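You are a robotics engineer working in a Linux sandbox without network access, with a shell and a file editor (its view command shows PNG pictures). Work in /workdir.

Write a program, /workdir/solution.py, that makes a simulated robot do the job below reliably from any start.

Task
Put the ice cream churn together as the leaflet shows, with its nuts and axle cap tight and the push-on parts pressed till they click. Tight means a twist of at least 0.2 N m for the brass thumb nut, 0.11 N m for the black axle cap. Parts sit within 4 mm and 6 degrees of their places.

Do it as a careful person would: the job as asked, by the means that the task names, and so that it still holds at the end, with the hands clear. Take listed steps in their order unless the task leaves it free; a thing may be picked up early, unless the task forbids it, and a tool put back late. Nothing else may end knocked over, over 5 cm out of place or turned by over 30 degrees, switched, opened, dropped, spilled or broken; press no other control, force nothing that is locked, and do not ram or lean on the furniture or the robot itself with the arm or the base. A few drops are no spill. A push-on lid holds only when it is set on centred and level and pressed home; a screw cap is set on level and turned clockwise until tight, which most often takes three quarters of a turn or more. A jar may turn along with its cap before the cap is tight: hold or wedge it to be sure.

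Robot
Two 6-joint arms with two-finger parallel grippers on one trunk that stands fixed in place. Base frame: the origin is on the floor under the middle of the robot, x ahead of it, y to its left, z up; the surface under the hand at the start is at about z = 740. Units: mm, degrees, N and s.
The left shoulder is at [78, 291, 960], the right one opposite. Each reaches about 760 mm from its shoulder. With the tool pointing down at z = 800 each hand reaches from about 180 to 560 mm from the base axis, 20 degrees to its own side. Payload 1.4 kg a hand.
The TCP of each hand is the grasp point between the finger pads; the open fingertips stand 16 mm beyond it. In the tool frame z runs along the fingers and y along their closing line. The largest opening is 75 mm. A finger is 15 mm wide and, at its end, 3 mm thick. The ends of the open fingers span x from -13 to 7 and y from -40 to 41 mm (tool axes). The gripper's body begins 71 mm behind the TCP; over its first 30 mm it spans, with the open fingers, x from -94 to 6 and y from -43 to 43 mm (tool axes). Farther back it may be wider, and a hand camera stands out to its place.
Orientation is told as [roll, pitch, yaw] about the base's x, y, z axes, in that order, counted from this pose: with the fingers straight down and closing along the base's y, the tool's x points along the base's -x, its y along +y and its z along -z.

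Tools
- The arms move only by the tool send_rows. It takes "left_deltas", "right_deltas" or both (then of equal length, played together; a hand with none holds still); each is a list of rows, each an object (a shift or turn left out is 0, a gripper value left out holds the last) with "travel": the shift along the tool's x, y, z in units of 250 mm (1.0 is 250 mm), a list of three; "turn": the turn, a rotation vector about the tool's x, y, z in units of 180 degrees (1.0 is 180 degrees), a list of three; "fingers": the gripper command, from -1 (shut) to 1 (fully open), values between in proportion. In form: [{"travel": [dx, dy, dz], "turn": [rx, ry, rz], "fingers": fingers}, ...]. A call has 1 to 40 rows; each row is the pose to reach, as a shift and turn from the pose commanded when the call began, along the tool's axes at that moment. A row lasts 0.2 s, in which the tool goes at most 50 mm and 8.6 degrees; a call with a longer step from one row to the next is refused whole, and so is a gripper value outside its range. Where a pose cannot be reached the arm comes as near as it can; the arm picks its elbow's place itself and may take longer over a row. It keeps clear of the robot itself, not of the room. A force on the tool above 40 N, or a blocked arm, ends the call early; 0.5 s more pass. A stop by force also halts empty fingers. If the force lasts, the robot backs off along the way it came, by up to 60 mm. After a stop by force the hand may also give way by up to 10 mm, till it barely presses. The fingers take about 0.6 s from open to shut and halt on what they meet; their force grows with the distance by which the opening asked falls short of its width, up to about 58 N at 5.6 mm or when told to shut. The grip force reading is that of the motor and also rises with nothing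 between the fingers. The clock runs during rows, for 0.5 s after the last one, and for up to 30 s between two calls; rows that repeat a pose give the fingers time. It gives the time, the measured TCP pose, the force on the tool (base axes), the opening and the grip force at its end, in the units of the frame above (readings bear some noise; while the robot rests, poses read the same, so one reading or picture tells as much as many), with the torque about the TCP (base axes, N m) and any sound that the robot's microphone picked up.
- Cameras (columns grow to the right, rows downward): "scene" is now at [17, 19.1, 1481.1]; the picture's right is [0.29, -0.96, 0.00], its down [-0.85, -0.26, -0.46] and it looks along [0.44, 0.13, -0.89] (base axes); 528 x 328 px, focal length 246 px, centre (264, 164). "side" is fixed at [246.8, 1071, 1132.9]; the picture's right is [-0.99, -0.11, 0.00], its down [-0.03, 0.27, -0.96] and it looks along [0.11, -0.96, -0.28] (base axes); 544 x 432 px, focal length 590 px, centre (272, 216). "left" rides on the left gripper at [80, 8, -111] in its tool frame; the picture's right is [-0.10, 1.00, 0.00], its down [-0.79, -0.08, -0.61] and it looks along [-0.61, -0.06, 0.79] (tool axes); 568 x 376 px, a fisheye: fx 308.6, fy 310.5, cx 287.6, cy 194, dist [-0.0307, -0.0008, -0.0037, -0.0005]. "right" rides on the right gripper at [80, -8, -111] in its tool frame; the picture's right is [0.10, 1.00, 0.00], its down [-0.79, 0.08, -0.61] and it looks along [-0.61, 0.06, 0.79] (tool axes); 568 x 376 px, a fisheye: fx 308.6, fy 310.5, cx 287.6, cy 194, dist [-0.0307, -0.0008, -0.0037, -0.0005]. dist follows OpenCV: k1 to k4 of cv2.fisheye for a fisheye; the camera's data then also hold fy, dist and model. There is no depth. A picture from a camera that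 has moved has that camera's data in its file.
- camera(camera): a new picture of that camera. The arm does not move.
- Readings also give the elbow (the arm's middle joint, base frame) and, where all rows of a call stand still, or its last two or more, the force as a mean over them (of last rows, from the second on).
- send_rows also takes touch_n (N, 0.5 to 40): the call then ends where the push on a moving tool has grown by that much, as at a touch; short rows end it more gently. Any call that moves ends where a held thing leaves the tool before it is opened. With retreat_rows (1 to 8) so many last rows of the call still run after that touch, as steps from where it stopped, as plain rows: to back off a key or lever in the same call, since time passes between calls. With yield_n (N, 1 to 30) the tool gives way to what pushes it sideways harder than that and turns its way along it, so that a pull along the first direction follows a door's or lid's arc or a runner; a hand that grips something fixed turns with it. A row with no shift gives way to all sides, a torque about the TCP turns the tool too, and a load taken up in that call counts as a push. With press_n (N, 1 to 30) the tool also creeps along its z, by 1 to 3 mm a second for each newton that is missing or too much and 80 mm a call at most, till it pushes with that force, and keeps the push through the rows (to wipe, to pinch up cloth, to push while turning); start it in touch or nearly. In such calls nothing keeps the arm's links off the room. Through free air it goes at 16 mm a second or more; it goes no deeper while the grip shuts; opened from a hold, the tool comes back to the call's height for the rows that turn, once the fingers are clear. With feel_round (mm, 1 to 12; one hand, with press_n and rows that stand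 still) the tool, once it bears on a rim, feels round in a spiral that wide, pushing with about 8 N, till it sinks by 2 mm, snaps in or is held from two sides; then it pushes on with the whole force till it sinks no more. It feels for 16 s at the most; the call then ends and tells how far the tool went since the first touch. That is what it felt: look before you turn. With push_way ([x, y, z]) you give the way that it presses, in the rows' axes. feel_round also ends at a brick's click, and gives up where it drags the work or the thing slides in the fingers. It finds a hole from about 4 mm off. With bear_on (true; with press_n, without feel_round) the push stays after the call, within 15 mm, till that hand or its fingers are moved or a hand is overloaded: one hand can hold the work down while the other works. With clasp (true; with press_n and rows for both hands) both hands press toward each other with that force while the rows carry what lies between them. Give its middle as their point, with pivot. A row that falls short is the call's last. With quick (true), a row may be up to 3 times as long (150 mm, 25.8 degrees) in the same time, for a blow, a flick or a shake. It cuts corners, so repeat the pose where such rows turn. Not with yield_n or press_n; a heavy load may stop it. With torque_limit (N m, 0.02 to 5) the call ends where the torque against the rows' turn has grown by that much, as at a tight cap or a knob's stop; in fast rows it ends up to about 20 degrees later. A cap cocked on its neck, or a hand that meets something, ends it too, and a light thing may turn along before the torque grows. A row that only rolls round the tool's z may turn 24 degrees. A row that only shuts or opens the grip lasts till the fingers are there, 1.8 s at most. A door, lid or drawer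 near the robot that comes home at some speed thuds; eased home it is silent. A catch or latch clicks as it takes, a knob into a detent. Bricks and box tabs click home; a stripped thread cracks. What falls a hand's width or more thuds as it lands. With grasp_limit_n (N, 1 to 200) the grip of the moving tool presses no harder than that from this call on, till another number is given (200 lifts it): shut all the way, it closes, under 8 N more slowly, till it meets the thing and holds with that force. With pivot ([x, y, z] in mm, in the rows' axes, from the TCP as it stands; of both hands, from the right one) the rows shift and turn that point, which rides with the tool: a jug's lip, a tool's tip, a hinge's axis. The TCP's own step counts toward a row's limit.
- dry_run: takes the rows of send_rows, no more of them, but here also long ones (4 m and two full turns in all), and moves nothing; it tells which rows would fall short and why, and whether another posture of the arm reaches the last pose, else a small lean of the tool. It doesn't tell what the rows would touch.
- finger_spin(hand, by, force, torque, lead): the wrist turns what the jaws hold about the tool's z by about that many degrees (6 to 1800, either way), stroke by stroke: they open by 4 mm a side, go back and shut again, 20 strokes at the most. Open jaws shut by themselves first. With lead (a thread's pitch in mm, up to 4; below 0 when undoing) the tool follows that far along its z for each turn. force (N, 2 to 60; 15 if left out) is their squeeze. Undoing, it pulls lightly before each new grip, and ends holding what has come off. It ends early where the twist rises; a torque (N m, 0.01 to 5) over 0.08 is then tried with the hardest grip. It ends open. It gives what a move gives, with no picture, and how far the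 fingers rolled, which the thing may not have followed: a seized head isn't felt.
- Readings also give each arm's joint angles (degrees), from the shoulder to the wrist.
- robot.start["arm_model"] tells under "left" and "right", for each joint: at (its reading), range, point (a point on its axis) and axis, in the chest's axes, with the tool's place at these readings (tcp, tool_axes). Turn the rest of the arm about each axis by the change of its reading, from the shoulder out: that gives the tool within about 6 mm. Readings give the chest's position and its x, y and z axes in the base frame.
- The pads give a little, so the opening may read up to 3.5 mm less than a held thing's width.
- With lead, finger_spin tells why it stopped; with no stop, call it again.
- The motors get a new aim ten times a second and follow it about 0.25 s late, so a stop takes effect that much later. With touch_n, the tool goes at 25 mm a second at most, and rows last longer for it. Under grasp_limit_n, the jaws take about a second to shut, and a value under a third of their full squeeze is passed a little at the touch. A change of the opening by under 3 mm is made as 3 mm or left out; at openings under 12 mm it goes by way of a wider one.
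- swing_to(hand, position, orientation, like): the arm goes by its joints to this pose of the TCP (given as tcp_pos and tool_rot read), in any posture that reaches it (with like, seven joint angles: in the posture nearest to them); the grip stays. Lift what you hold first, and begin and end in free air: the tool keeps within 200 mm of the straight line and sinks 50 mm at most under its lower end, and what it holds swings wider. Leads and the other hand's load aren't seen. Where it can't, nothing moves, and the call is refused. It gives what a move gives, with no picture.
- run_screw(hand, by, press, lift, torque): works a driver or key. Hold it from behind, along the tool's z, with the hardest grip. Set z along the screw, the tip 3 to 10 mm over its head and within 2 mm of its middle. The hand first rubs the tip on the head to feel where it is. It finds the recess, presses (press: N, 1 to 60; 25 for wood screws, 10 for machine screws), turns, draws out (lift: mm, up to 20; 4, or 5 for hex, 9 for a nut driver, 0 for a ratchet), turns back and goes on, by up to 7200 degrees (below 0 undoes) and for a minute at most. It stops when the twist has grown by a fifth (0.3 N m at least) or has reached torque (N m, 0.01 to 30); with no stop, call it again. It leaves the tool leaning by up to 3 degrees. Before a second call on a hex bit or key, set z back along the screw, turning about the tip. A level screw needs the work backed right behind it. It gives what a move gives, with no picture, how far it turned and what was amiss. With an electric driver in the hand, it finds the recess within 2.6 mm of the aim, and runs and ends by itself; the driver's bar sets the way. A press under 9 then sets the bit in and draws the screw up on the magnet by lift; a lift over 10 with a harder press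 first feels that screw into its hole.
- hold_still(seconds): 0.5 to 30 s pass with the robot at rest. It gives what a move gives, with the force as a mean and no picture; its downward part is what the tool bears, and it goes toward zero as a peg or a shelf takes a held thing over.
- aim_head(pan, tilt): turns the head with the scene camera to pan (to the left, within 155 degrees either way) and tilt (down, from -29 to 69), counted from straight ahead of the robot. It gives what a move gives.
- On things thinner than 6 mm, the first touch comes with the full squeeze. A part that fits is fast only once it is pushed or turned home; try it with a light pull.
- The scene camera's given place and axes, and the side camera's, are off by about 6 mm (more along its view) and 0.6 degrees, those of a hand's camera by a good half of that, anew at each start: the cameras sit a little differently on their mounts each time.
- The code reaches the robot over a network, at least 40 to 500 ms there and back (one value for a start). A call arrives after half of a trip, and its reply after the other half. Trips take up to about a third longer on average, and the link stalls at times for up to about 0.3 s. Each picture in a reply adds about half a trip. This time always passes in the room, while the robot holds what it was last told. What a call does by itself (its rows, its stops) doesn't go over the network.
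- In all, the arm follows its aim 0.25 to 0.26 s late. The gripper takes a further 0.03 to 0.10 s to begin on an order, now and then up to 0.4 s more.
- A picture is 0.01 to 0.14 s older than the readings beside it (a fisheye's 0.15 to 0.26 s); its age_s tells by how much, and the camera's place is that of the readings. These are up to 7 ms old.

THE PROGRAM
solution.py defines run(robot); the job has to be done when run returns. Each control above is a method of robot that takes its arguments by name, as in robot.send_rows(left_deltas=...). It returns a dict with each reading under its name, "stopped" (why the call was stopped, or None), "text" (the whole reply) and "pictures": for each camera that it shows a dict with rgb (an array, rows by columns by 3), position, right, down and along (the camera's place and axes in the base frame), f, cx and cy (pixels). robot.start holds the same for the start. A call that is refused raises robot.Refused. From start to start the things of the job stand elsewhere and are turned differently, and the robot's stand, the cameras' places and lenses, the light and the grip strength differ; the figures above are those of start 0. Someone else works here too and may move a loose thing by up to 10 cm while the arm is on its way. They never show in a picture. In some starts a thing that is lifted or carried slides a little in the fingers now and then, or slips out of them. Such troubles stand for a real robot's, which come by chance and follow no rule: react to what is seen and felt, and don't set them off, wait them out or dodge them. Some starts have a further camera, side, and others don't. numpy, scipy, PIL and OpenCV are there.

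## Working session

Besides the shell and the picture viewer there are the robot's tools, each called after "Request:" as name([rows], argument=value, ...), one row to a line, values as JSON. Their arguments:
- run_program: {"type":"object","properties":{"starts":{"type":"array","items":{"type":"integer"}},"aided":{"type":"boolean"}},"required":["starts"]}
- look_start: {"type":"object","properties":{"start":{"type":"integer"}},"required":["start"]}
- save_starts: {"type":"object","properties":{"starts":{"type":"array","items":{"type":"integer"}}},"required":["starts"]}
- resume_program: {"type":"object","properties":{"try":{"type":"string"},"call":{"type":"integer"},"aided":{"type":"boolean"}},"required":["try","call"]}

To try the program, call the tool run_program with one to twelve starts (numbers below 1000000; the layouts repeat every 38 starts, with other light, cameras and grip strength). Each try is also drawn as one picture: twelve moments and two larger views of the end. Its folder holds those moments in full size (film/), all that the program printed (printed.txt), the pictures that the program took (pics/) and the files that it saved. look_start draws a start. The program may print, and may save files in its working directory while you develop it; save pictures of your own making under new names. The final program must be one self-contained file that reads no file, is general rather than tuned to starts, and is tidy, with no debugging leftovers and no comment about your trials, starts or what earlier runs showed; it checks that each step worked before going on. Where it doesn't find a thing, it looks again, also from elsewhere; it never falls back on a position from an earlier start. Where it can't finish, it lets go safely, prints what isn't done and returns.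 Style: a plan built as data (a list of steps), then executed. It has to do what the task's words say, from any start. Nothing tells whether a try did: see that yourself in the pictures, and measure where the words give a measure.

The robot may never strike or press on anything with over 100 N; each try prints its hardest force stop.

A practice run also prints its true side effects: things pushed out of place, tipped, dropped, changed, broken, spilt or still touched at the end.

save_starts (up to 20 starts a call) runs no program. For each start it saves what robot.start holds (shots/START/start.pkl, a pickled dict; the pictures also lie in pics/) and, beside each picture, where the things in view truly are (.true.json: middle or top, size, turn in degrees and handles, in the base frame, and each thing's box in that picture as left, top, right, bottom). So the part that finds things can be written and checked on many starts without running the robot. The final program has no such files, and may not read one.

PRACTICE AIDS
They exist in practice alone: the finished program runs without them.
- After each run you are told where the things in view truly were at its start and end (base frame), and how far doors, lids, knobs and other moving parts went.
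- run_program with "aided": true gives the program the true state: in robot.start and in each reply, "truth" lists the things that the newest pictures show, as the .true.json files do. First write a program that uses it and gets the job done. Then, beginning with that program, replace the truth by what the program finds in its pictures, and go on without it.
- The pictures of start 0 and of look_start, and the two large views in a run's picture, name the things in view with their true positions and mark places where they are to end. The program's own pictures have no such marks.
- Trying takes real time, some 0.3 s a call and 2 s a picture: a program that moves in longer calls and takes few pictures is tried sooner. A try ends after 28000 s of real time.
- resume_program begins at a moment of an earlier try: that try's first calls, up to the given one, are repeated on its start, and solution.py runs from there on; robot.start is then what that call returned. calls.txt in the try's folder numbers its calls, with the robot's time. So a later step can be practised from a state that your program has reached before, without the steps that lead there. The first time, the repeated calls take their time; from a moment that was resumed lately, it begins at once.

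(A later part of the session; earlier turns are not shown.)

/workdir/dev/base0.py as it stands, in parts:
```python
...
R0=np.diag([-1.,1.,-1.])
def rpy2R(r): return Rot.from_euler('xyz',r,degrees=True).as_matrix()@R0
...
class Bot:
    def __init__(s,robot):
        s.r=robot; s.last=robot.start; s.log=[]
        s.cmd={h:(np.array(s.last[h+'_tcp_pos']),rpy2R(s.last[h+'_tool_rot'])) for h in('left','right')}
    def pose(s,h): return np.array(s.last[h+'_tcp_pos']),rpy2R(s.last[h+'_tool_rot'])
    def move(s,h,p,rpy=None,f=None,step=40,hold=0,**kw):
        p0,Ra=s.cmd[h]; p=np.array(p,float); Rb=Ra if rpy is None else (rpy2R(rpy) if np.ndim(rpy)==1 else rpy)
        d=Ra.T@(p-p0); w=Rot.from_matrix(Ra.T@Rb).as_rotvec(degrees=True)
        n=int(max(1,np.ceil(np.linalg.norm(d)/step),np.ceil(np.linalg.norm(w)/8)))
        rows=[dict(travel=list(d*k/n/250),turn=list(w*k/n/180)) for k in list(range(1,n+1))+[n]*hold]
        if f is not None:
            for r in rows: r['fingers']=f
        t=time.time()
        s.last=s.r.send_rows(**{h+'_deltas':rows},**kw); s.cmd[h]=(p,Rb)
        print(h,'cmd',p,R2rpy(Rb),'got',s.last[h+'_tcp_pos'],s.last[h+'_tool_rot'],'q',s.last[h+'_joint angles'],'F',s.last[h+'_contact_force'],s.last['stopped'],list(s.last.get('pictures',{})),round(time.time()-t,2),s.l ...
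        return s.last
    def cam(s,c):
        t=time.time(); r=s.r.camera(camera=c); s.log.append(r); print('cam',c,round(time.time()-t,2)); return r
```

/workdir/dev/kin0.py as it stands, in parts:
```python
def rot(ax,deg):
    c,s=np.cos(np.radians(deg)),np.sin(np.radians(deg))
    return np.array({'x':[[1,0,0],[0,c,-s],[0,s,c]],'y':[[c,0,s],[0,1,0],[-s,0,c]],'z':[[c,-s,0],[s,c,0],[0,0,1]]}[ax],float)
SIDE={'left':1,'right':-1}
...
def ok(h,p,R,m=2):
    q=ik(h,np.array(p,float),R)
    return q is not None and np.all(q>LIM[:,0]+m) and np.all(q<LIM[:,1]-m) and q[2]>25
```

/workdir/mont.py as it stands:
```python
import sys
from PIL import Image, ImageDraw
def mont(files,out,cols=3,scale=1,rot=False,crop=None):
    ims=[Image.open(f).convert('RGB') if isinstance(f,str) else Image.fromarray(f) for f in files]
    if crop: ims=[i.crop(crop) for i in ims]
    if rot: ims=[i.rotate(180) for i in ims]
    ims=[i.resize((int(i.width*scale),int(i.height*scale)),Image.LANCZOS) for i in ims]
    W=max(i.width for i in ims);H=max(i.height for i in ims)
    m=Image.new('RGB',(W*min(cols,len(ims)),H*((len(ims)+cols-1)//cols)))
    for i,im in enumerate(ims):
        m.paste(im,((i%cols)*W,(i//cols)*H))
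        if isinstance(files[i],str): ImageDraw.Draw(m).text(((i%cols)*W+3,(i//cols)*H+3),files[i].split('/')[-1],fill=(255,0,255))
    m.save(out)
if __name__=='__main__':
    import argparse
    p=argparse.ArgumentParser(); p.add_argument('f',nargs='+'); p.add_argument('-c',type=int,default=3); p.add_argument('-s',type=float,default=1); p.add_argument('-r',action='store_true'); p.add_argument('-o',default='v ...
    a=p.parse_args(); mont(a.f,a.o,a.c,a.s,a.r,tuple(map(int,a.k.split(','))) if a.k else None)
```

View /workdir/v/a.png

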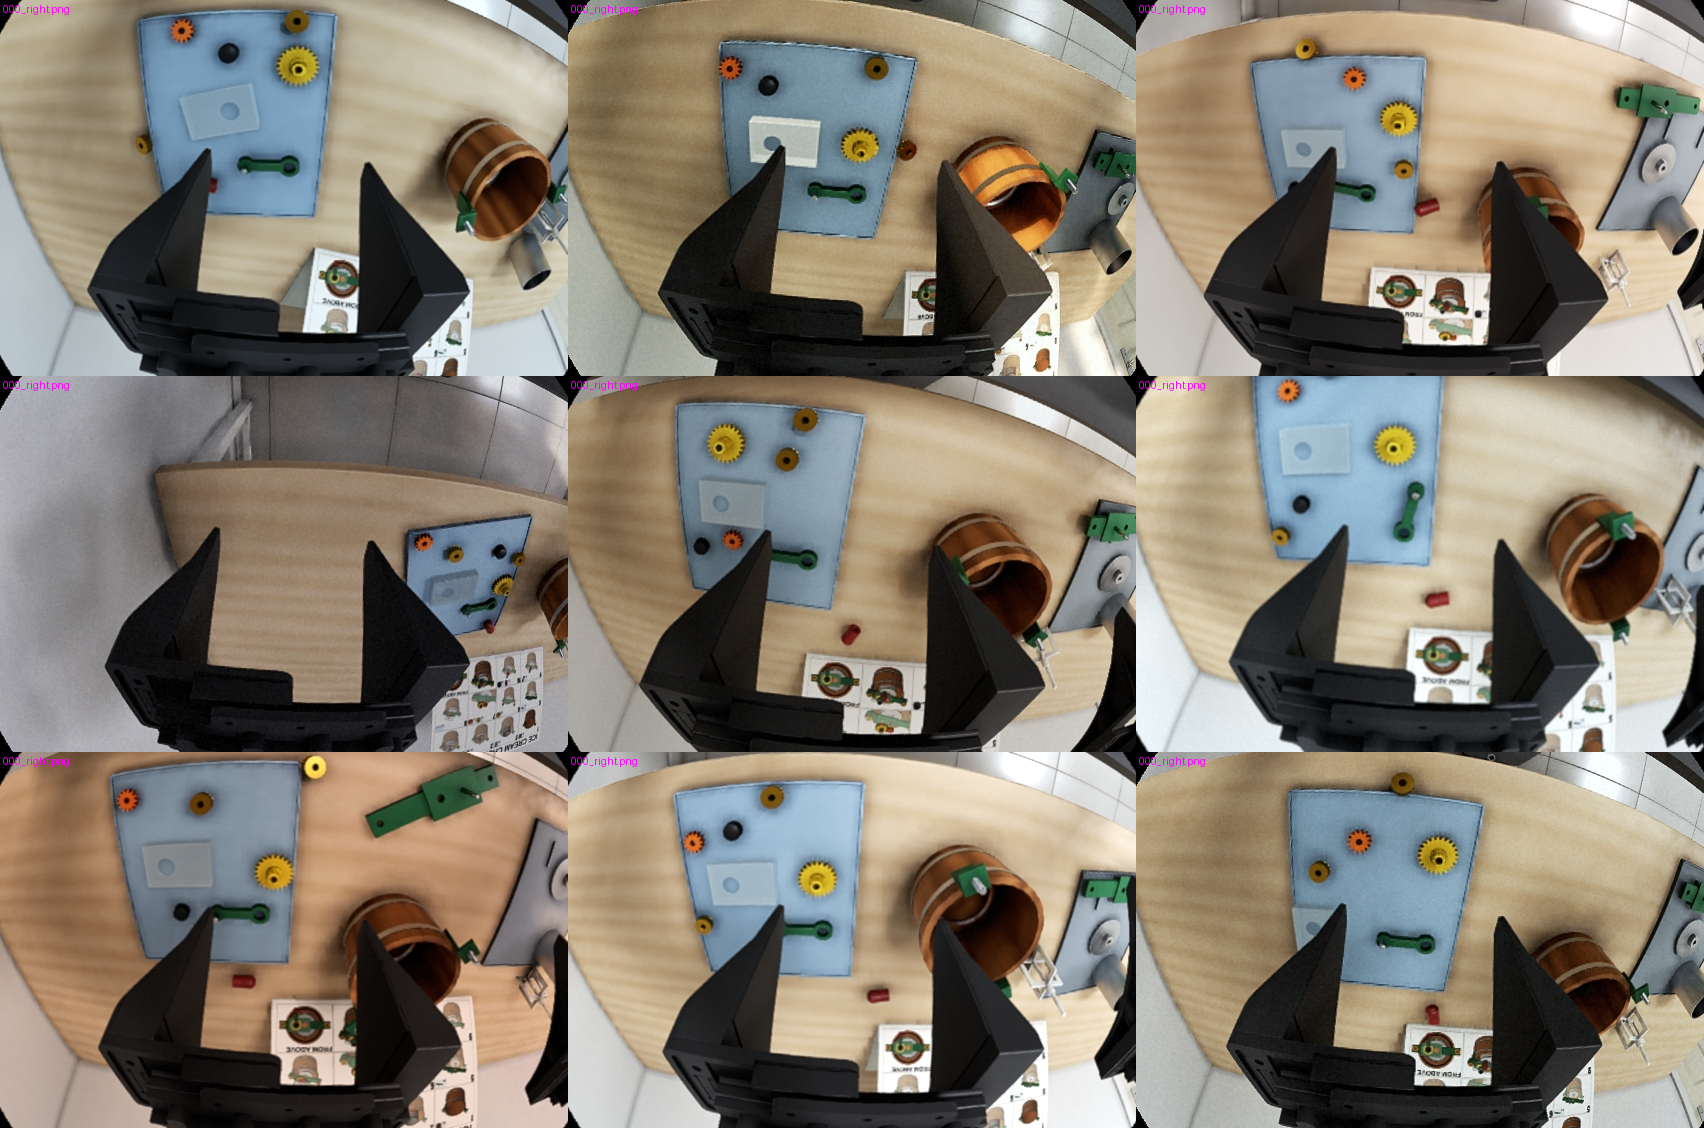

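```bash
cd /workdir && python3 mont.py runs/006_start6/pics/0{07,09,14,16}_left.png runs/006_start6/pics/0{29,31}_right.png -c 2 -s 1.4 -r
```

```text
(no output)
```

View /workdir/v/a.png

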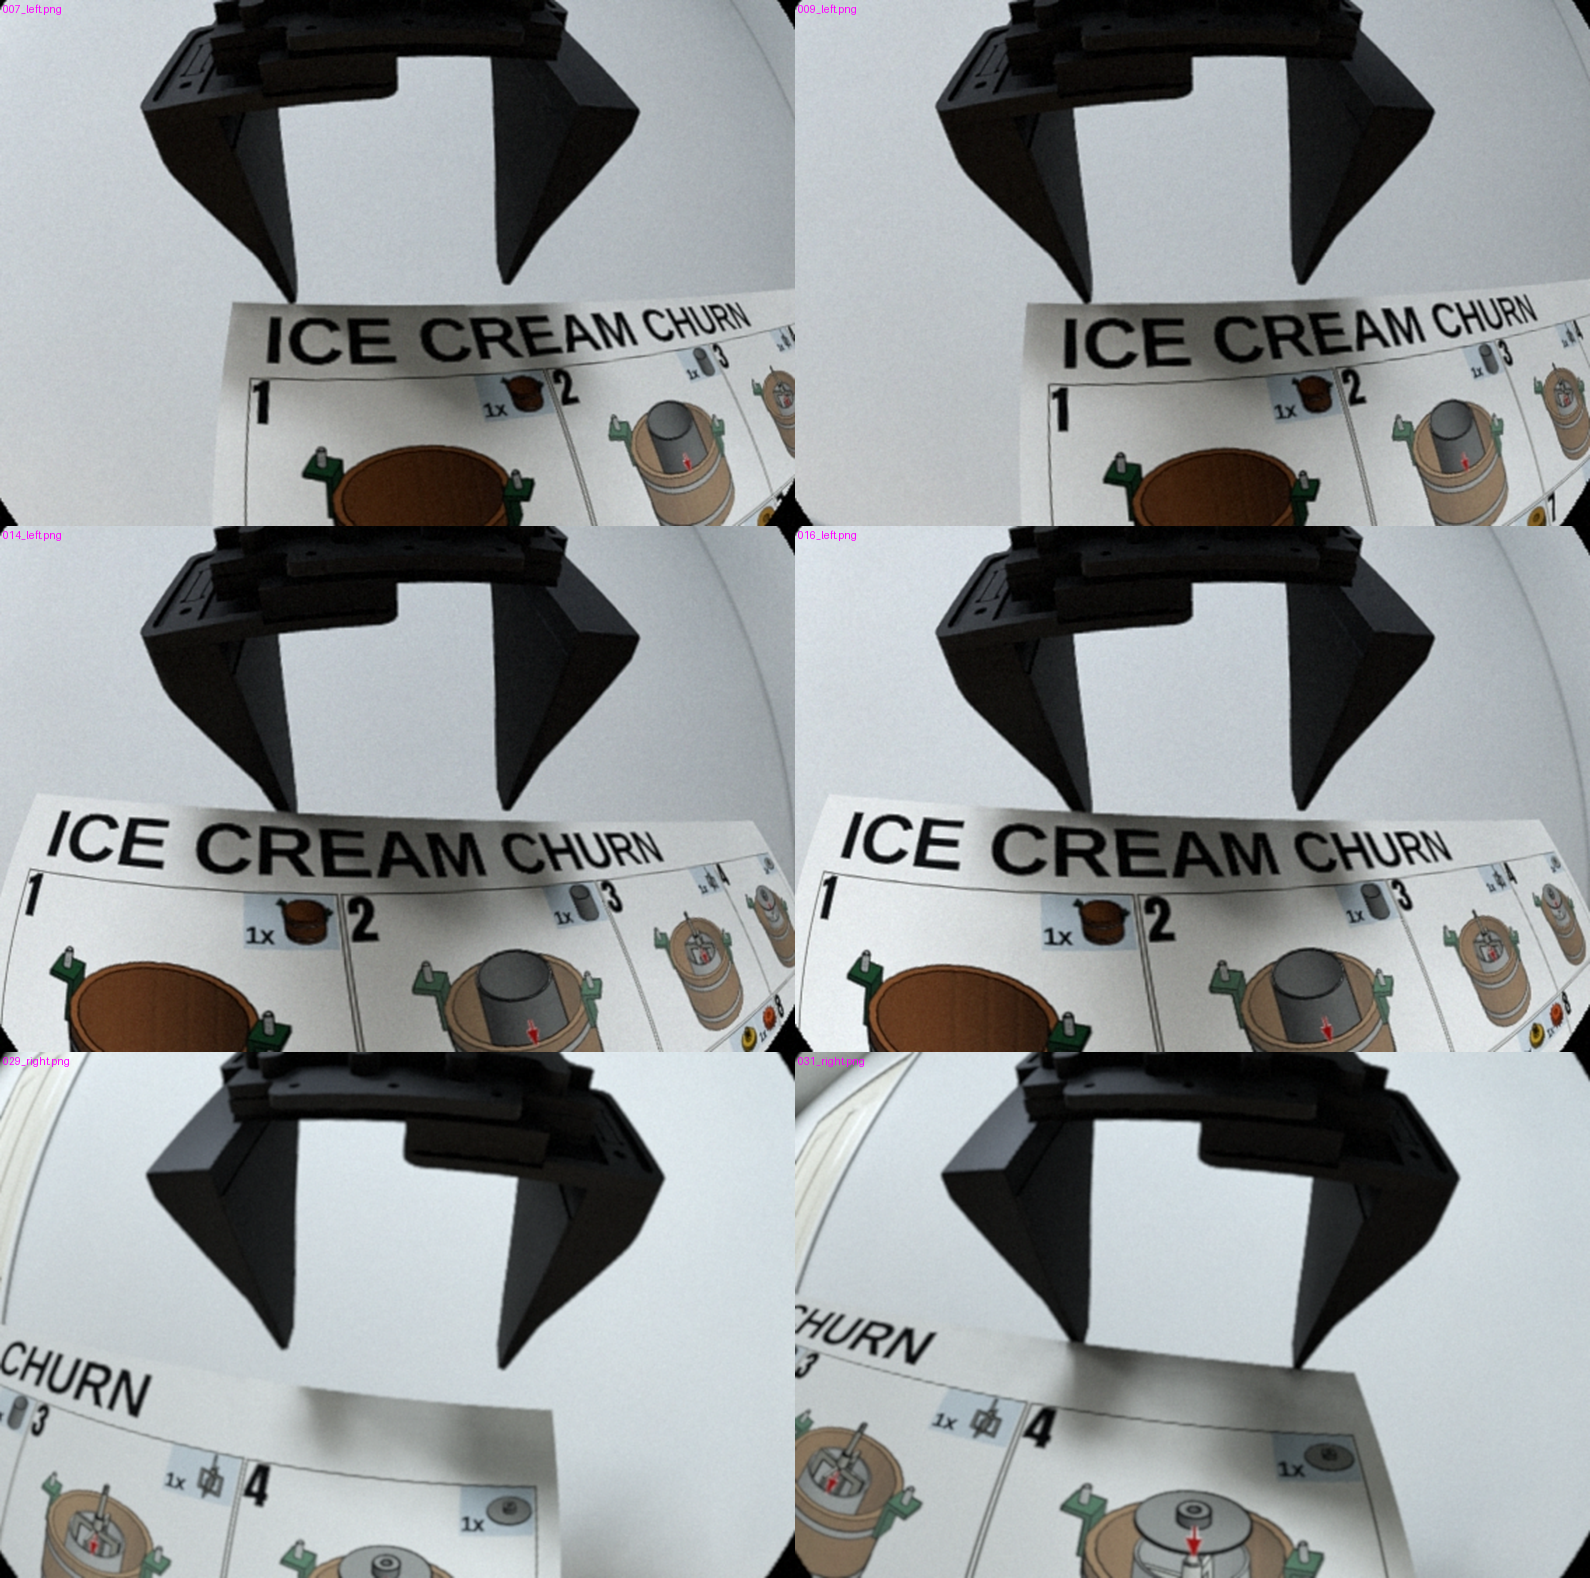

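```bash
cd /workdir && cat dev/base0.py dev/kin0.py > solution.py; cat >> solution.py <<'E'
def run(robot):
    b=Bot(robot)
    b.move('right',[300,-400,1000],[0,0,0])
    for h,ys in (('left',(270,180)),('right',(10,70))):
        b.move(h,[400,150*SIDE[h],1050],[0,-45,0])
        for y in ys:
            for x,z in ((610,950),(575,890)):
                p=np.array([x+(253-y)*0.19,y,z])
                az=np.degrees(np.arctan2(p[1]-300*SIDE[h],p[0]-60))
                t=[t for t in (30,35,40,45,50,55,60,65,70) if ok(h,p,rpy2R([0,-t,az]))]
                if not t: continue
                b.move(h,p,[0,-t[0],az],hold=1); b.cam(h)
        b.move(h,[400,150*SIDE[h],1080],[0,-45,0])
        b.move(h,[300,400*SIDE[h],1000],[0,0,0])
E
```

```text
(no output)
```

Request:
run_program(starts=[0], aided=true)

```text
start 0: the program ran to its end; ended at 28 s after 23 calls; force stops 0; side effects: none; picture: runs/007_start0/film.png
truly, at the start (base frame, mm): wooden churn pail middle [435.0, 212.0, 815.0], turned 180.0 degrees; cream can middle [455.0, 529.0, 798.0], turned -80.0 degrees; white dasher middle [475.0, 411.0, 817.0], turned -80.0 degrees; can lid middle [369.0, 453.0, 759.0], turned -80.0 degrees; green gear bridge middle [236.0, 437.0, 775.0], turned -81.0 degrees; large yellow gear middle [225.0, -57.0, 762.0], turned -121.0 degrees; brass thumb nut middle [210.0, -155.0, 755.0], turned -62.0 degrees; brass thumb nut middle [261.0, -257.0, 750.0], turned -64.0 degrees; small orange gear middle [453.0, -222.0, 753.0], turned 143.0 degrees; clear gear cover middle [312.0, -157.0, 757.0], turned 85.0 degrees; green crank middle [392.0, -75.0, 760.0], turned 2.0 degrees; black axle cap middle [395.0, -182.0, 756.0], turned -88.0 degrees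; red crank grip middle [594.0, -170.0, 752.0], turned -159.0 degrees; blue gear board middle [338.0, -124.0, 745.0], turned -88.0 degrees; grey can board middle [376.0, 454.0, 747.0], turned -80.0 degrees; churn leaflet middle [707.0, 176.0, 873.0], turned -79.0 degrees
truly, at the end (base frame, mm): wooden churn pail middle [435.0, 212.0, 815.0], turned 180.0 degrees; cream can middle [455.0, 529.0, 798.0], turned -80.0 degrees; white dasher middle [475.0, 411.0, 817.0], turned -80.0 degrees; can lid middle [369.0, 453.0, 759.0], turned -80.0 degrees; green gear bridge middle [236.0, 437.0, 775.0], turned -81.0 degrees; large yellow gear middle [225.0, -57.0, 762.0], turned -121.0 degrees; brass thumb nut middle [210.0, -155.0, 755.0], turned -62.0 degrees; brass thumb nut middle [261.0, -257.0, 750.0], turned -64.0 degrees; small orange gear middle [453.0, -222.0, 753.0], turned 143.0 degrees; clear gear cover middle [312.0, -157.0, 757.0], turned 85.0 degrees; green crank middle [392.0, -75.0, 760.0], turned 2.0 degrees; black axle cap middle [395.0, -182.0, 756.0], turned -88.0 degrees; red crank grip middle [594.0, -170.0, 752.0], turned -159.0 degrees; grey can board middle [376.0, 454.0, 747.0], turned -80.0 degrees; blue gear board middle [338.0, -124.0, 745.0], turned -88.0 degrees
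 -4.5, 0.0, 101.1, 43.2, 110.4, 23.0] F [2.4, -1.1, 2.5] None [] 0.86 4.1
left cmd [606.77 270.   950.  ] [ -0.   -30.    -3.14] got [604.7, 267.5, 954.3] [0.1, -30.9, -2.8] q [3.5, 46.4, 0.0, 47.9, 54.8, 90.4, 0.6] F [-5.8, 1.1, -2.4] None [] 1.03 6.3
cam left 0.86
left cmd [571.77 270.   890.  ] [ -0.   -30.    -3.35] got [571.1, 268.6, 886.6] [-0.1, -29.3, -3.0] q [3.5, 38.7, 0.0, 76.1, 35.9, 90.1, 0.4] F [3.8, -0.4, -0.5] None [] 0.61 7.5
cam left 0.66
left cmd [623.87 180.   950.  ] [ -0.   -35.   -12.01] got [623.2, 181.9, 953.4] [-0.2, -35.6, -11.5] q [11.8, 50.4, 0.0, 42.8, 51.2, 90.0, 0.3] F [-6.1, 1.7, -1.3] None [] 0.86 9.2
cam left 0.66
left cmd [588.87 180.   890.  ] [  0.   -30.   -12.78] got [588.3, 182.2, 880.0] [-0.1, -29.2, -12.4] q [12.6, 46.7, 0.0, 63.8, 40.3, 90.0, 0.1] F [5.2, -1.4, 0.0] None [] 0.62 10.5
cam left 0.65
left cmd [ 400.  150. 1080.] [  0. -45.   0.] got [402.8, 150.0, 1079.8] [-0.2, -45.1, -0.1] q [30.2, -3.7, 0.0, 93.5, 49.1, 110.7, 22.2] F [2.0, -1.4, 1.9] None [] 1.0 12.5
left cmd [ 300.  400. 1000.] [0. 0. 0.] got [299.5, 397.1, 1000.8] [-0.3, -0.3, 0.2] q [-19.2, 5.9, 0.0, 93.5, 80.3, 89.6, -18.9] F [-0.4, -1.3, -1.7] None [] 1.21 14.7
right cmd [ 400. -150. 1050.] [  0. -45.   0.] got [397.0, -152.4, 1054.5] [0.4, -45.2, 0.1] q [30.4, -6.2, 0.0, 101.7, 43.3, 110.6, 22.3] F [-0.3, -1.6, 0.2] None [] 0.93 16.6
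right cmd [656.17  10.   950.  ] [ -0.   -55.    27.47] got [655.5, 11.7, 951.0] [-0.2, -55.1, 27.2] q [27.8, 60.8, 0.0, 34.8, 29.3, 90.7, 0.3] F [-8.4, -4.3, -2.3] None [] 1.09 19.0
cam right 0.76
right cmd [621.17  10.   890.  ] [  0.   -45.    28.92] got [625.0, 9.4, 891.7] [0.0, -45.6, 28.4] q [28.8, 61.2, 0.0, 41.7, 31.6, 90.3, 0.3] F [1.4, 0.2, -0.4] None [] 0.61 20.2
cam right 0.62
right cmd [644.77  70.   950.  ] [ -0.   -60.    32.32] got [646.9, 68.3, 956.1] [0.1, -60.3, 31.5] q [32.2, 63.2, 0.0, 32.6, 23.8, 90.4, 0.3] F [-5.9, -3.1, -0.5] None [] 0.69 21.7
cam right 0.63
right cmd [609.77  70.   890.  ] [  0.   -50.    33.94] got [612.9, 67.3, 886.3] [0.1, -49.9, 33.2] q [33.6, 63.4, 0.0, 41.1, 25.6, 90.2, 0.3] F [4.8, 3.1, 1.0] None [] 0.62 22.9
cam right 0.66
right cmd [ 400. -150. 1080.] [  0. -45.   0.] got [399.9, -143.7, 1078.7] [0.4, -44.9, 0.9] q [31.2, -3.7, 0.0, 93.7, 49.0, 110.5, 22.4] F [0.8, 2.2, 1.6] None [] 1.17 25.4
right cmd [ 300. -400. 1000.] [0. 0. 0.] got [298.7, -396.5, 1001.0] [0.1, -0.7, -0.1] q [-19.0, 5.4, 0.0, 94.1, 79.9, 89.7, -18.9] F [-1.6, 1.8, -1.3] None [] 1.17 27.6
```

```bash
cd /workdir && python3 mont.py $(ls runs/007_start0/pics/*.png | grep -v 000_) -c 2 -s 1.6 -r -k 0,0,568,230
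```

```text
(no output)
```

View /workdir/v/a.png

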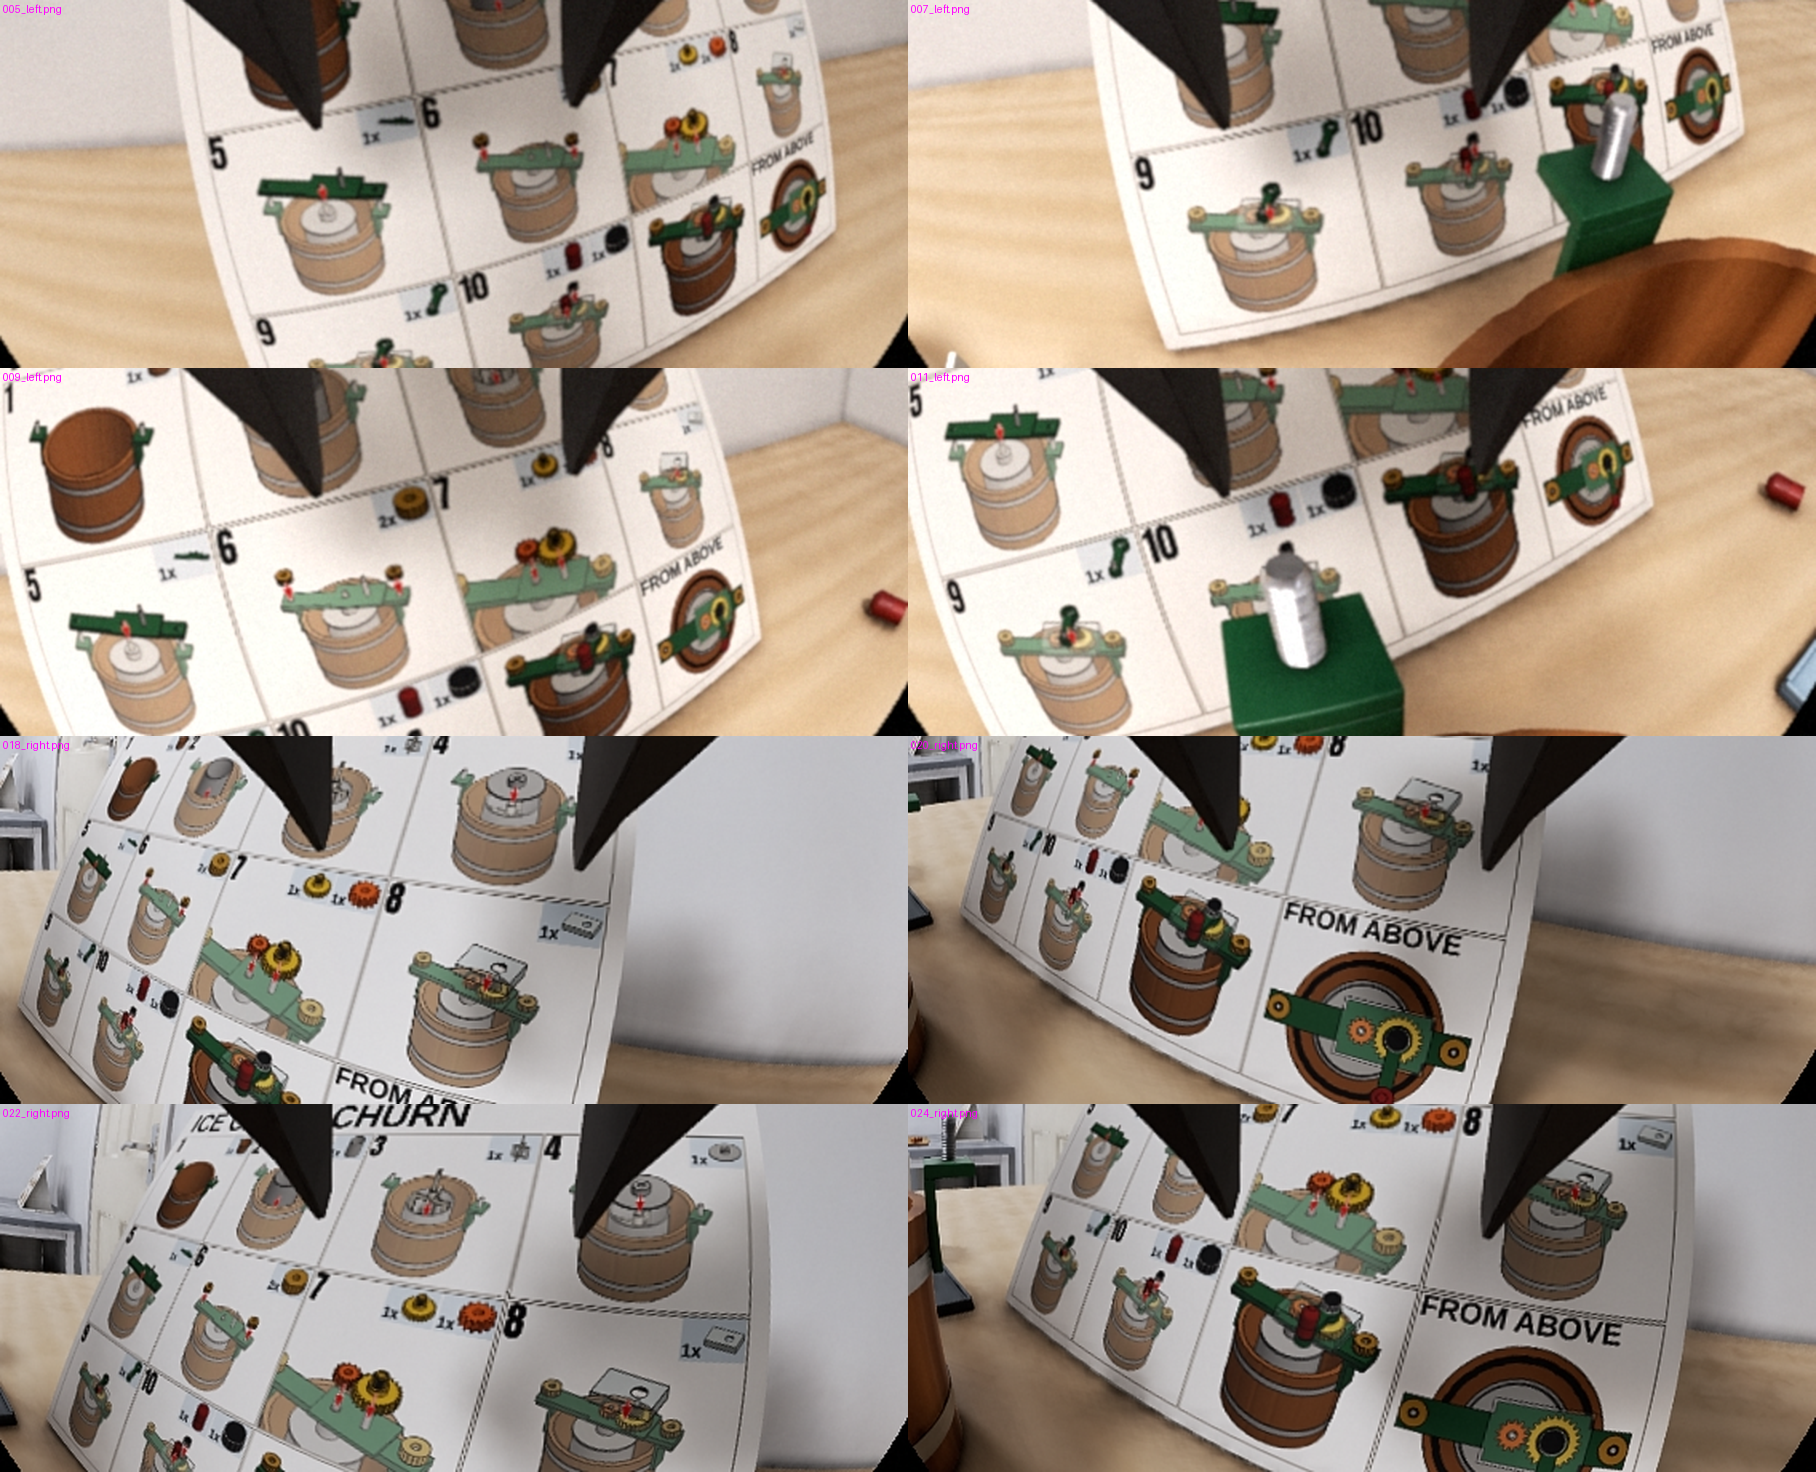

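```bash
cd /workdir && python3 - <<'E'
s=open('dev/base0.py').read()
s=s.replace("""        print(h,'cmd'""","""        s.log.append(dict(kind='move',h=h,p=p,R=Rb,kw=kw,**{k:v for k,v in s.last.items() if k not in('truth',)}))
        if s.v: print(h,'cmd'""").replace("s.log=[]","s.log=[]; s.v=False")
s=s[:s.index("    def cam(")]+"""    def cam(s,c,tag=''):
        r=s.r.camera(camera=c); s.log.append(dict(kind='cam',c=c,tag=tag,pic=r['pictures'][c],truth=r.get('truth'),state={k:v for k,v in s.last.items() if k not in('truth','pictures','text')})); return r
    def save(s): pickle.dump(s.log,open('log.pkl','wb'))
"""
open('dev/base0.py','w').write(s)
E
cat dev/base0.py dev/kin0.py > solution.py; cat >> solution.py <<'E'
def path_ok(b,h,p,R):
    p0,Ra=b.cmd[h]; w=Rot.from_matrix(Ra.T@R).as_rotvec()
    return all(ok(h,p0+(p-p0)*t,Ra@Rot.from_rotvec(w*t).as_matrix()) for t in np.linspace(0.05,1,20))
def run(robot):
    b=Bot(robot); rng=np.random.default_rng(1)
    T={t['name']:np.array(t['centre']) for t in robot.start['truth']}
    park={h:([150,520*SIDE[h],1000],[0,0,60*SIDE[h]]) for h in SIDE}
    for h in SIDE: b.move(h,[300,350*SIDE[h],1000],[0,0,0]); b.move(h,*park[h])
    b.cam('scene'); b.cam('side')
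    for h in SIDE:
        b.move(h,[300,350*SIDE[h],1000],[0,0,0])
        for f in (-1,-0.5,0,0.5,1):
            b.move(h,b.cmd[h][0],f=f,hold=4); b.cam(h,'finger')
        n=0
        while n<50:
            if n<36:
                c=T['grey can board' if h=='left' else 'blue gear board'] if n%3 else T['wooden churn pail']
                p=np.r_[c[:2]+rng.uniform(-120,120,2),rng.uniform(940,1010)]
            elif n==36: p=np.r_[T['grey can board' if h=='left' else 'blue gear board'][:2]+[-70,0],950]
            elif h=='right': p=np.r_[T['blue gear board'][:2]+rng.uniform([-110,-110],[130,50]),rng.uniform(810,880)]
            else: p=np.r_[T['grey can board'][:2]+rng.uniform([-100,-80],[0,40]),rng.uniform(850,900)]
            az=np.degrees(np.arctan2(p[1]-300*SIDE[h],p[0]-60))
            R=rot('z',az)@rot('y',-rng.uniform(-15,40 if n<36 else 10))@rot('x',rng.uniform(-15,15))@rot('z',rng.uniform(-90,90)*(1 if n<36 else 0.7))@R0
            cam=p+R@[130,0,-150]
            if cam[0]<200 and cam[2]<960: continue
            if not path_ok(b,h,p,R): continue
            b.move(h,p,R,hold=2); b.cam(h); n+=1
            e=np.linalg.norm(b.pose(h)[0]-p)
            if e>15 or b.last['stopped']: print(h,n,e,b.last['text'])
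        p=b.cmd[h][0]; b.move(h,[p[0],p[1],950],[0,0,0]); b.move(h,[300,350*SIDE[h],1000],[0,0,0]); b.move(h,*park[h])
    b.save()
E
cp solution.py dev/collect1.py
```

```text
(no output)
```

Request:
run_program(starts=[5,2,24], aided=true)

```text
start 5: the program ran to its end; ended at 408 s after 234 calls; force stops 0; side effects: none; picture: runs/008_start5/film.png
truly, at the start (base frame, mm): wooden churn pail middle [401.0, 103.0, 815.0], turned -115.0 degrees; cream can middle [466.0, 512.0, 798.0], turned -81.0 degrees; white dasher middle [558.0, 309.0, 809.0], turned -52.0 degrees; can lid middle [379.0, 438.0, 759.0], turned -81.0 degrees; green gear bridge middle [279.0, 376.0, 779.0], turned -78.0 degrees; large yellow gear middle [277.0, -248.0, 762.0], turned 67.0 degrees; brass thumb nut middle [243.0, -150.0, 755.0], turned -151.0 degrees; brass thumb nut middle [293.0, -168.0, 755.0], turned 169.0 degrees; small orange gear middle [415.0, -244.0, 753.0], turned 49.0 degrees; clear gear cover middle [354.0, -239.0, 757.0], turned -92.0 degrees; green crank middle [434.0, -164.0, 760.0], turned -2.0 degrees; black axle cap middle [431.0, -298.0, 756.0], turned 80.0 degrees; red crank grip middle [584.0, -58.0, 751.0], turned 73.0 degrees; blue gear board middle [377.0, -209.0, 745.0], turned -92.0 degrees; grey can board middle [387.0, 439.0, 747.0], turned -81.0 degrees
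truly, at the end (base frame, mm): wooden churn pail middle [401.0, 103.0, 815.0], turned -115.0 degrees; cream can middle [466.0, 512.0, 798.0], turned -81.0 degrees; white dasher middle [558.0, 309.0, 809.0], turned -52.0 degrees; can lid middle [379.0, 438.0, 759.0], turned -81.0 degrees; green gear bridge middle [279.0, 376.0, 779.0], turned -78.0 degrees; large yellow gear middle [277.0, -248.0, 762.0], turned 67.0 degrees; brass thumb nut middle [243.0, -150.0, 755.0], turned -151.0 degrees; brass thumb nut middle [293.0, -168.0, 755.0], turned 169.0 degrees; small orange gear middle [415.0, -244.0, 753.0], turned 49.0 degrees; clear gear cover middle [354.0, -239.0, 757.0], turned -92.0 degrees; green crank middle [434.0, -164.0, 760.0], turned -2.0 degrees; black axle cap middle [431.0, -298.0, 756.0], turned 80.0 degrees; red crank grip middle [584.0, -58.0, 751.0], turned 73.0 degrees; grey can board middle [387.0, 439.0, 747.0], turned -81.0 degrees

start 2: the program ran to its end; ended at 337 s after 234 calls; force stops 0; side effects: none; picture: runs/008_start2/film.png
truly, at the start (base frame, mm): wooden churn pail middle [449.0, 106.0, 815.0], turned -16.0 degrees; cream can middle [545.0, 486.0, 798.0], turned -85.0 degrees; white dasher middle [610.0, 276.0, 809.0], turned -115.0 degrees; can lid middle [442.0, 477.0, 759.0], turned 3.0 degrees; green gear bridge middle [361.0, 411.0, 780.0], turned -85.0 degrees; large yellow gear middle [420.0, -107.0, 762.0], turned -90.0 degrees; brass thumb nut middle [313.0, -104.0, 755.0], turned 140.0 degrees; brass thumb nut middle [419.0, -44.0, 750.0], turned 21.0 degrees; small orange gear middle [328.0, -278.0, 753.0], turned -111.0 degrees; clear gear cover middle [423.0, -206.0, 757.0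], turned -90.0 degrees; green crank middle [500.0, -128.0, 760.0], turned 0.0 degrees; black axle cap middle [349.0, -229.0, 756.0], turned -85.0 degrees; red crank grip middle [511.0, -231.0, 760.0], turned -108.0 degrees; blue gear board middle [445.0, -175.0, 745.0], turned -90.0 degrees; grey can board middle [461.0, 419.0, 747.0], turned -85.0 degrees
truly, at the end (base frame, mm): wooden churn pail middle [449.0, 106.0, 815.0], turned -16.0 degrees; cream can middle [545.0, 486.0, 798.0], turned -85.0 degrees; white dasher middle [610.0, 276.0, 809.0], turned -115.0 degrees; can lid middle [442.0, 477.0, 759.0], turned 3.0 degrees; green gear bridge middle [361.0, 411.0, 780.0], turned -85.0 degrees; large yellow gear middle [420.0, -107.0, 762.0], turned -90.0 degrees; brass thumb nut middle [313.0, -104.0, 755.0], turned 140.0 degrees; brass thumb nut middle [419.0, -44.0, 750.0], turned 21.0 degrees; small orange gear middle [328.0, -278.0, 753.0], turned -111.0 degrees; clear gear cover middle [423.0, -206.0, 757.0], turned -90.0 degrees; green crank middle [500.0, -128.0, 760.0], turned 0.0 degrees; black axle cap middle [349.0, -229.0, 756.0], turned -85.0 degrees; red crank grip middle [511.0, -231.0, 760.0], turned -108.0 degrees; grey can board middle [461.0, 419.0, 747.0], turned -85.0 degrees
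left 11 15.647155444983158 time: 53.0
left_tcp_pos: [523.6, 329.5, 970.4]
left_tool_rot: [6.2, -11.7, -4.8]
left_contact_force: [-5.2, 0.2, -2.8]
left_mean force: [-5.29, 0.09, -2.74]
left_moment: [0.01, -0.27, -0.02]
left_gripper_width: 75.0
left_finger_force: 0.1
left_joint angles: [-1.3, 47.8, 0.0, 38.3, 81.6, 94.9, -6.0]
left_elbow: [276.0, 305.0, 1137.0]
right_tcp_pos: [147.8, -517.3, 1000.6]
right_tool_rot: [-0.2, 0.1, -59.5]
right_contact_force: [-1.3, 3.2, -1.5]
right_mean force: [-0.39, 2.27, -1.78]
right_moment: [0.01, 0.04, 0.0]
right_gripper_width: 75.0
right_finger_force: 0.0
right_joint angles: [-66.5, 1.4, 0.0, 98.5, 80.1, 90.2, -7.0]
right_elbow: [71.1, -323.9, 1223.9]
left joints allow a turn about the tool's z of: [110.0, -120.0]
chest position: [0.1, -0.1, 959.9]
chest axes: [[1.0, 0.0, 0.0], [0.0, 1.0, 0.0], [0.0, 0.0, 1.0]]

start 24: the program ran to its end; ended at 398 s after 234 calls; force stops 0; side effects: none; picture: runs/008_start24/film.png
truly, at the start (base frame, mm): wooden churn pail middle [426.0, 99.0, 815.0], turned 124.0 degrees; cream can middle [643.0, 410.0, 790.0], turned -104.0 degrees; white dasher middle [540.0, 381.0, 817.0], turned -93.0 degrees; can lid middle [445.0, 446.0, 759.0], turned -93.0 degrees; green gear bridge middle [353.0, 452.0, 780.0], turned -93.0 degrees; large yellow gear middle [324.0, -102.0, 762.0], turned 62.0 degrees; brass thumb nut middle [269.0, -127.0, 755.0], turned 4.0 degrees; brass thumb nut middle [277.0, -168.0, 755.0], turned 12.0 degrees; small orange gear middle [328.0, -276.0, 753.0], turned -123.0 degrees; clear gear cover middle [393.0, -220.0, 757.0], turned -86.0 degrees; green crank middle [453.0, -111.0, 760.0], turned -174.0 degrees; black axle cap middle [479.0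, -276.0, 756.0], turned -34.0 degrees; red crank grip middle [530.0, -227.0, 760.0], turned 170.0 degrees; grey can board middle [453.0, 446.0, 747.0], turned -93.0 degrees; blue gear board middle [412.0, -188.0, 745.0], turned -86.0 degrees
truly, at the end (base frame, mm): wooden churn pail middle [426.0, 99.0, 815.0], turned 124.0 degrees; cream can middle [643.0, 410.0, 790.0], turned -104.0 degrees; white dasher middle [540.0, 381.0, 817.0], turned -93.0 degrees; can lid middle [445.0, 446.0, 759.0], turned -93.0 degrees; green gear bridge middle [353.0, 452.0, 780.0], turned -93.0 degrees; large yellow gear middle [324.0, -102.0, 762.0], turned 62.0 degrees; brass thumb nut middle [269.0, -127.0, 755.0], turned 4.0 degrees; brass thumb nut middle [277.0, -168.0, 755.0], turned 12.0 degrees; small orange gear middle [328.0, -276.0, 753.0], turned -123.0 degrees; clear gear cover middle [393.0, -220.0, 757.0], turned -86.0 degrees; green crank middle [453.0, -111.0, 760.0], turned -174.0 degrees; black axle cap middle [479.0, -276.0, 756.0], turned -34.0 degrees; red crank grip middle [530.0, -227.0, 760.0], turned 170.0 degrees; grey can board middle [453.0, 446.0, 747.0], turned -93.0 degrees
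```

```bash
cd /workdir; ls -la --time-style=full-iso runs/*/printed.txt; df -h /workdir | tail -1
```

```text
-rw-r--r-- 1 agent agent 7541 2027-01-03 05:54:40.976155255 +0000 runs/004_start0/printed.txt
-rw-r--r-- 1 agent agent 1981 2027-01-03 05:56:26.308150525 +0000 runs/005_start6/printed.txt
-rw-r--r-- 1 agent agent 4103 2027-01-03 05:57:33.092147525 +0000 runs/006_start6/printed.txt
-rw-r--r-- 1 agent agent 2769 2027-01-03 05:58:39.668144536 +0000 runs/007_start0/printed.txt
-rw-r--r-- 1 agent agent  857 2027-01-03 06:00:08.516140545 +0000 runs/008_start2/printed.txt
-rw-r--r-- 1 agent agent    0 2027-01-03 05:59:23.851452050 +0000 runs/008_start24/printed.txt
-rw-r--r-- 1 agent agent    0 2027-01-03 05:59:22.990887478 +0000 runs/008_start5/printed.txt
/dev/vda        252G  1.9G   80G   3% /
```

```bash
cd /workdir && python3 mont.py $(ls runs/008_start24/pics/*right.png | tail -13 | head -6) -c 2 -s 1.6 -k 0,0,568,300
```

```text
(no output)
```

View /workdir/v/a.png

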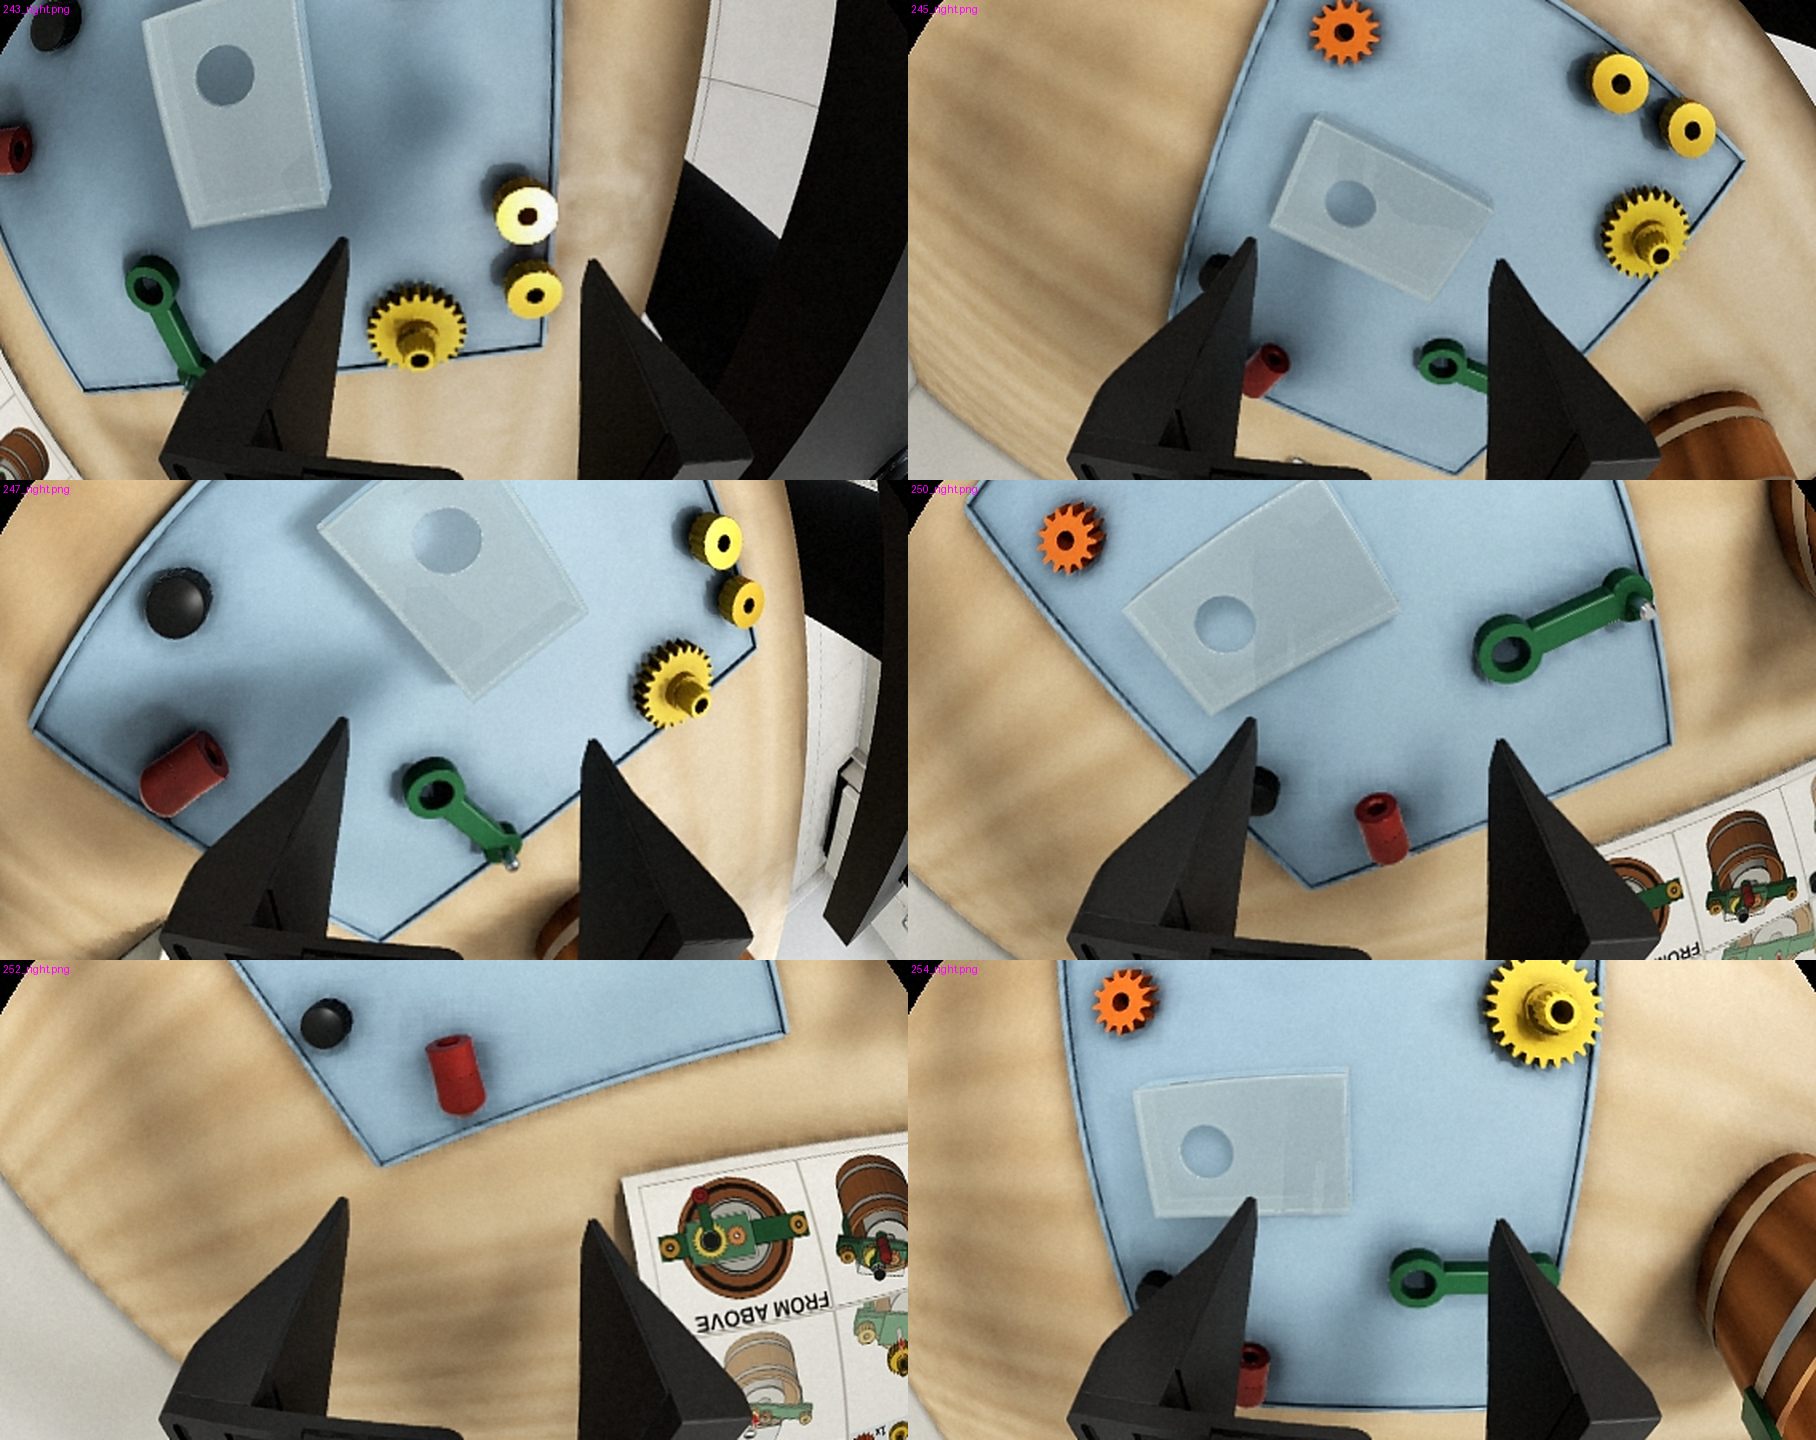

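```bash
cd /workdir && python3 mont.py $(ls runs/008_start2/pics/*left.png | tail -8 | head -4) $(ls runs/008_start2/pics/*left.png | sed -n '10p;16p') -c 2 -s 1.6 -k 0,0,568,300
```

```text
(no output)
```

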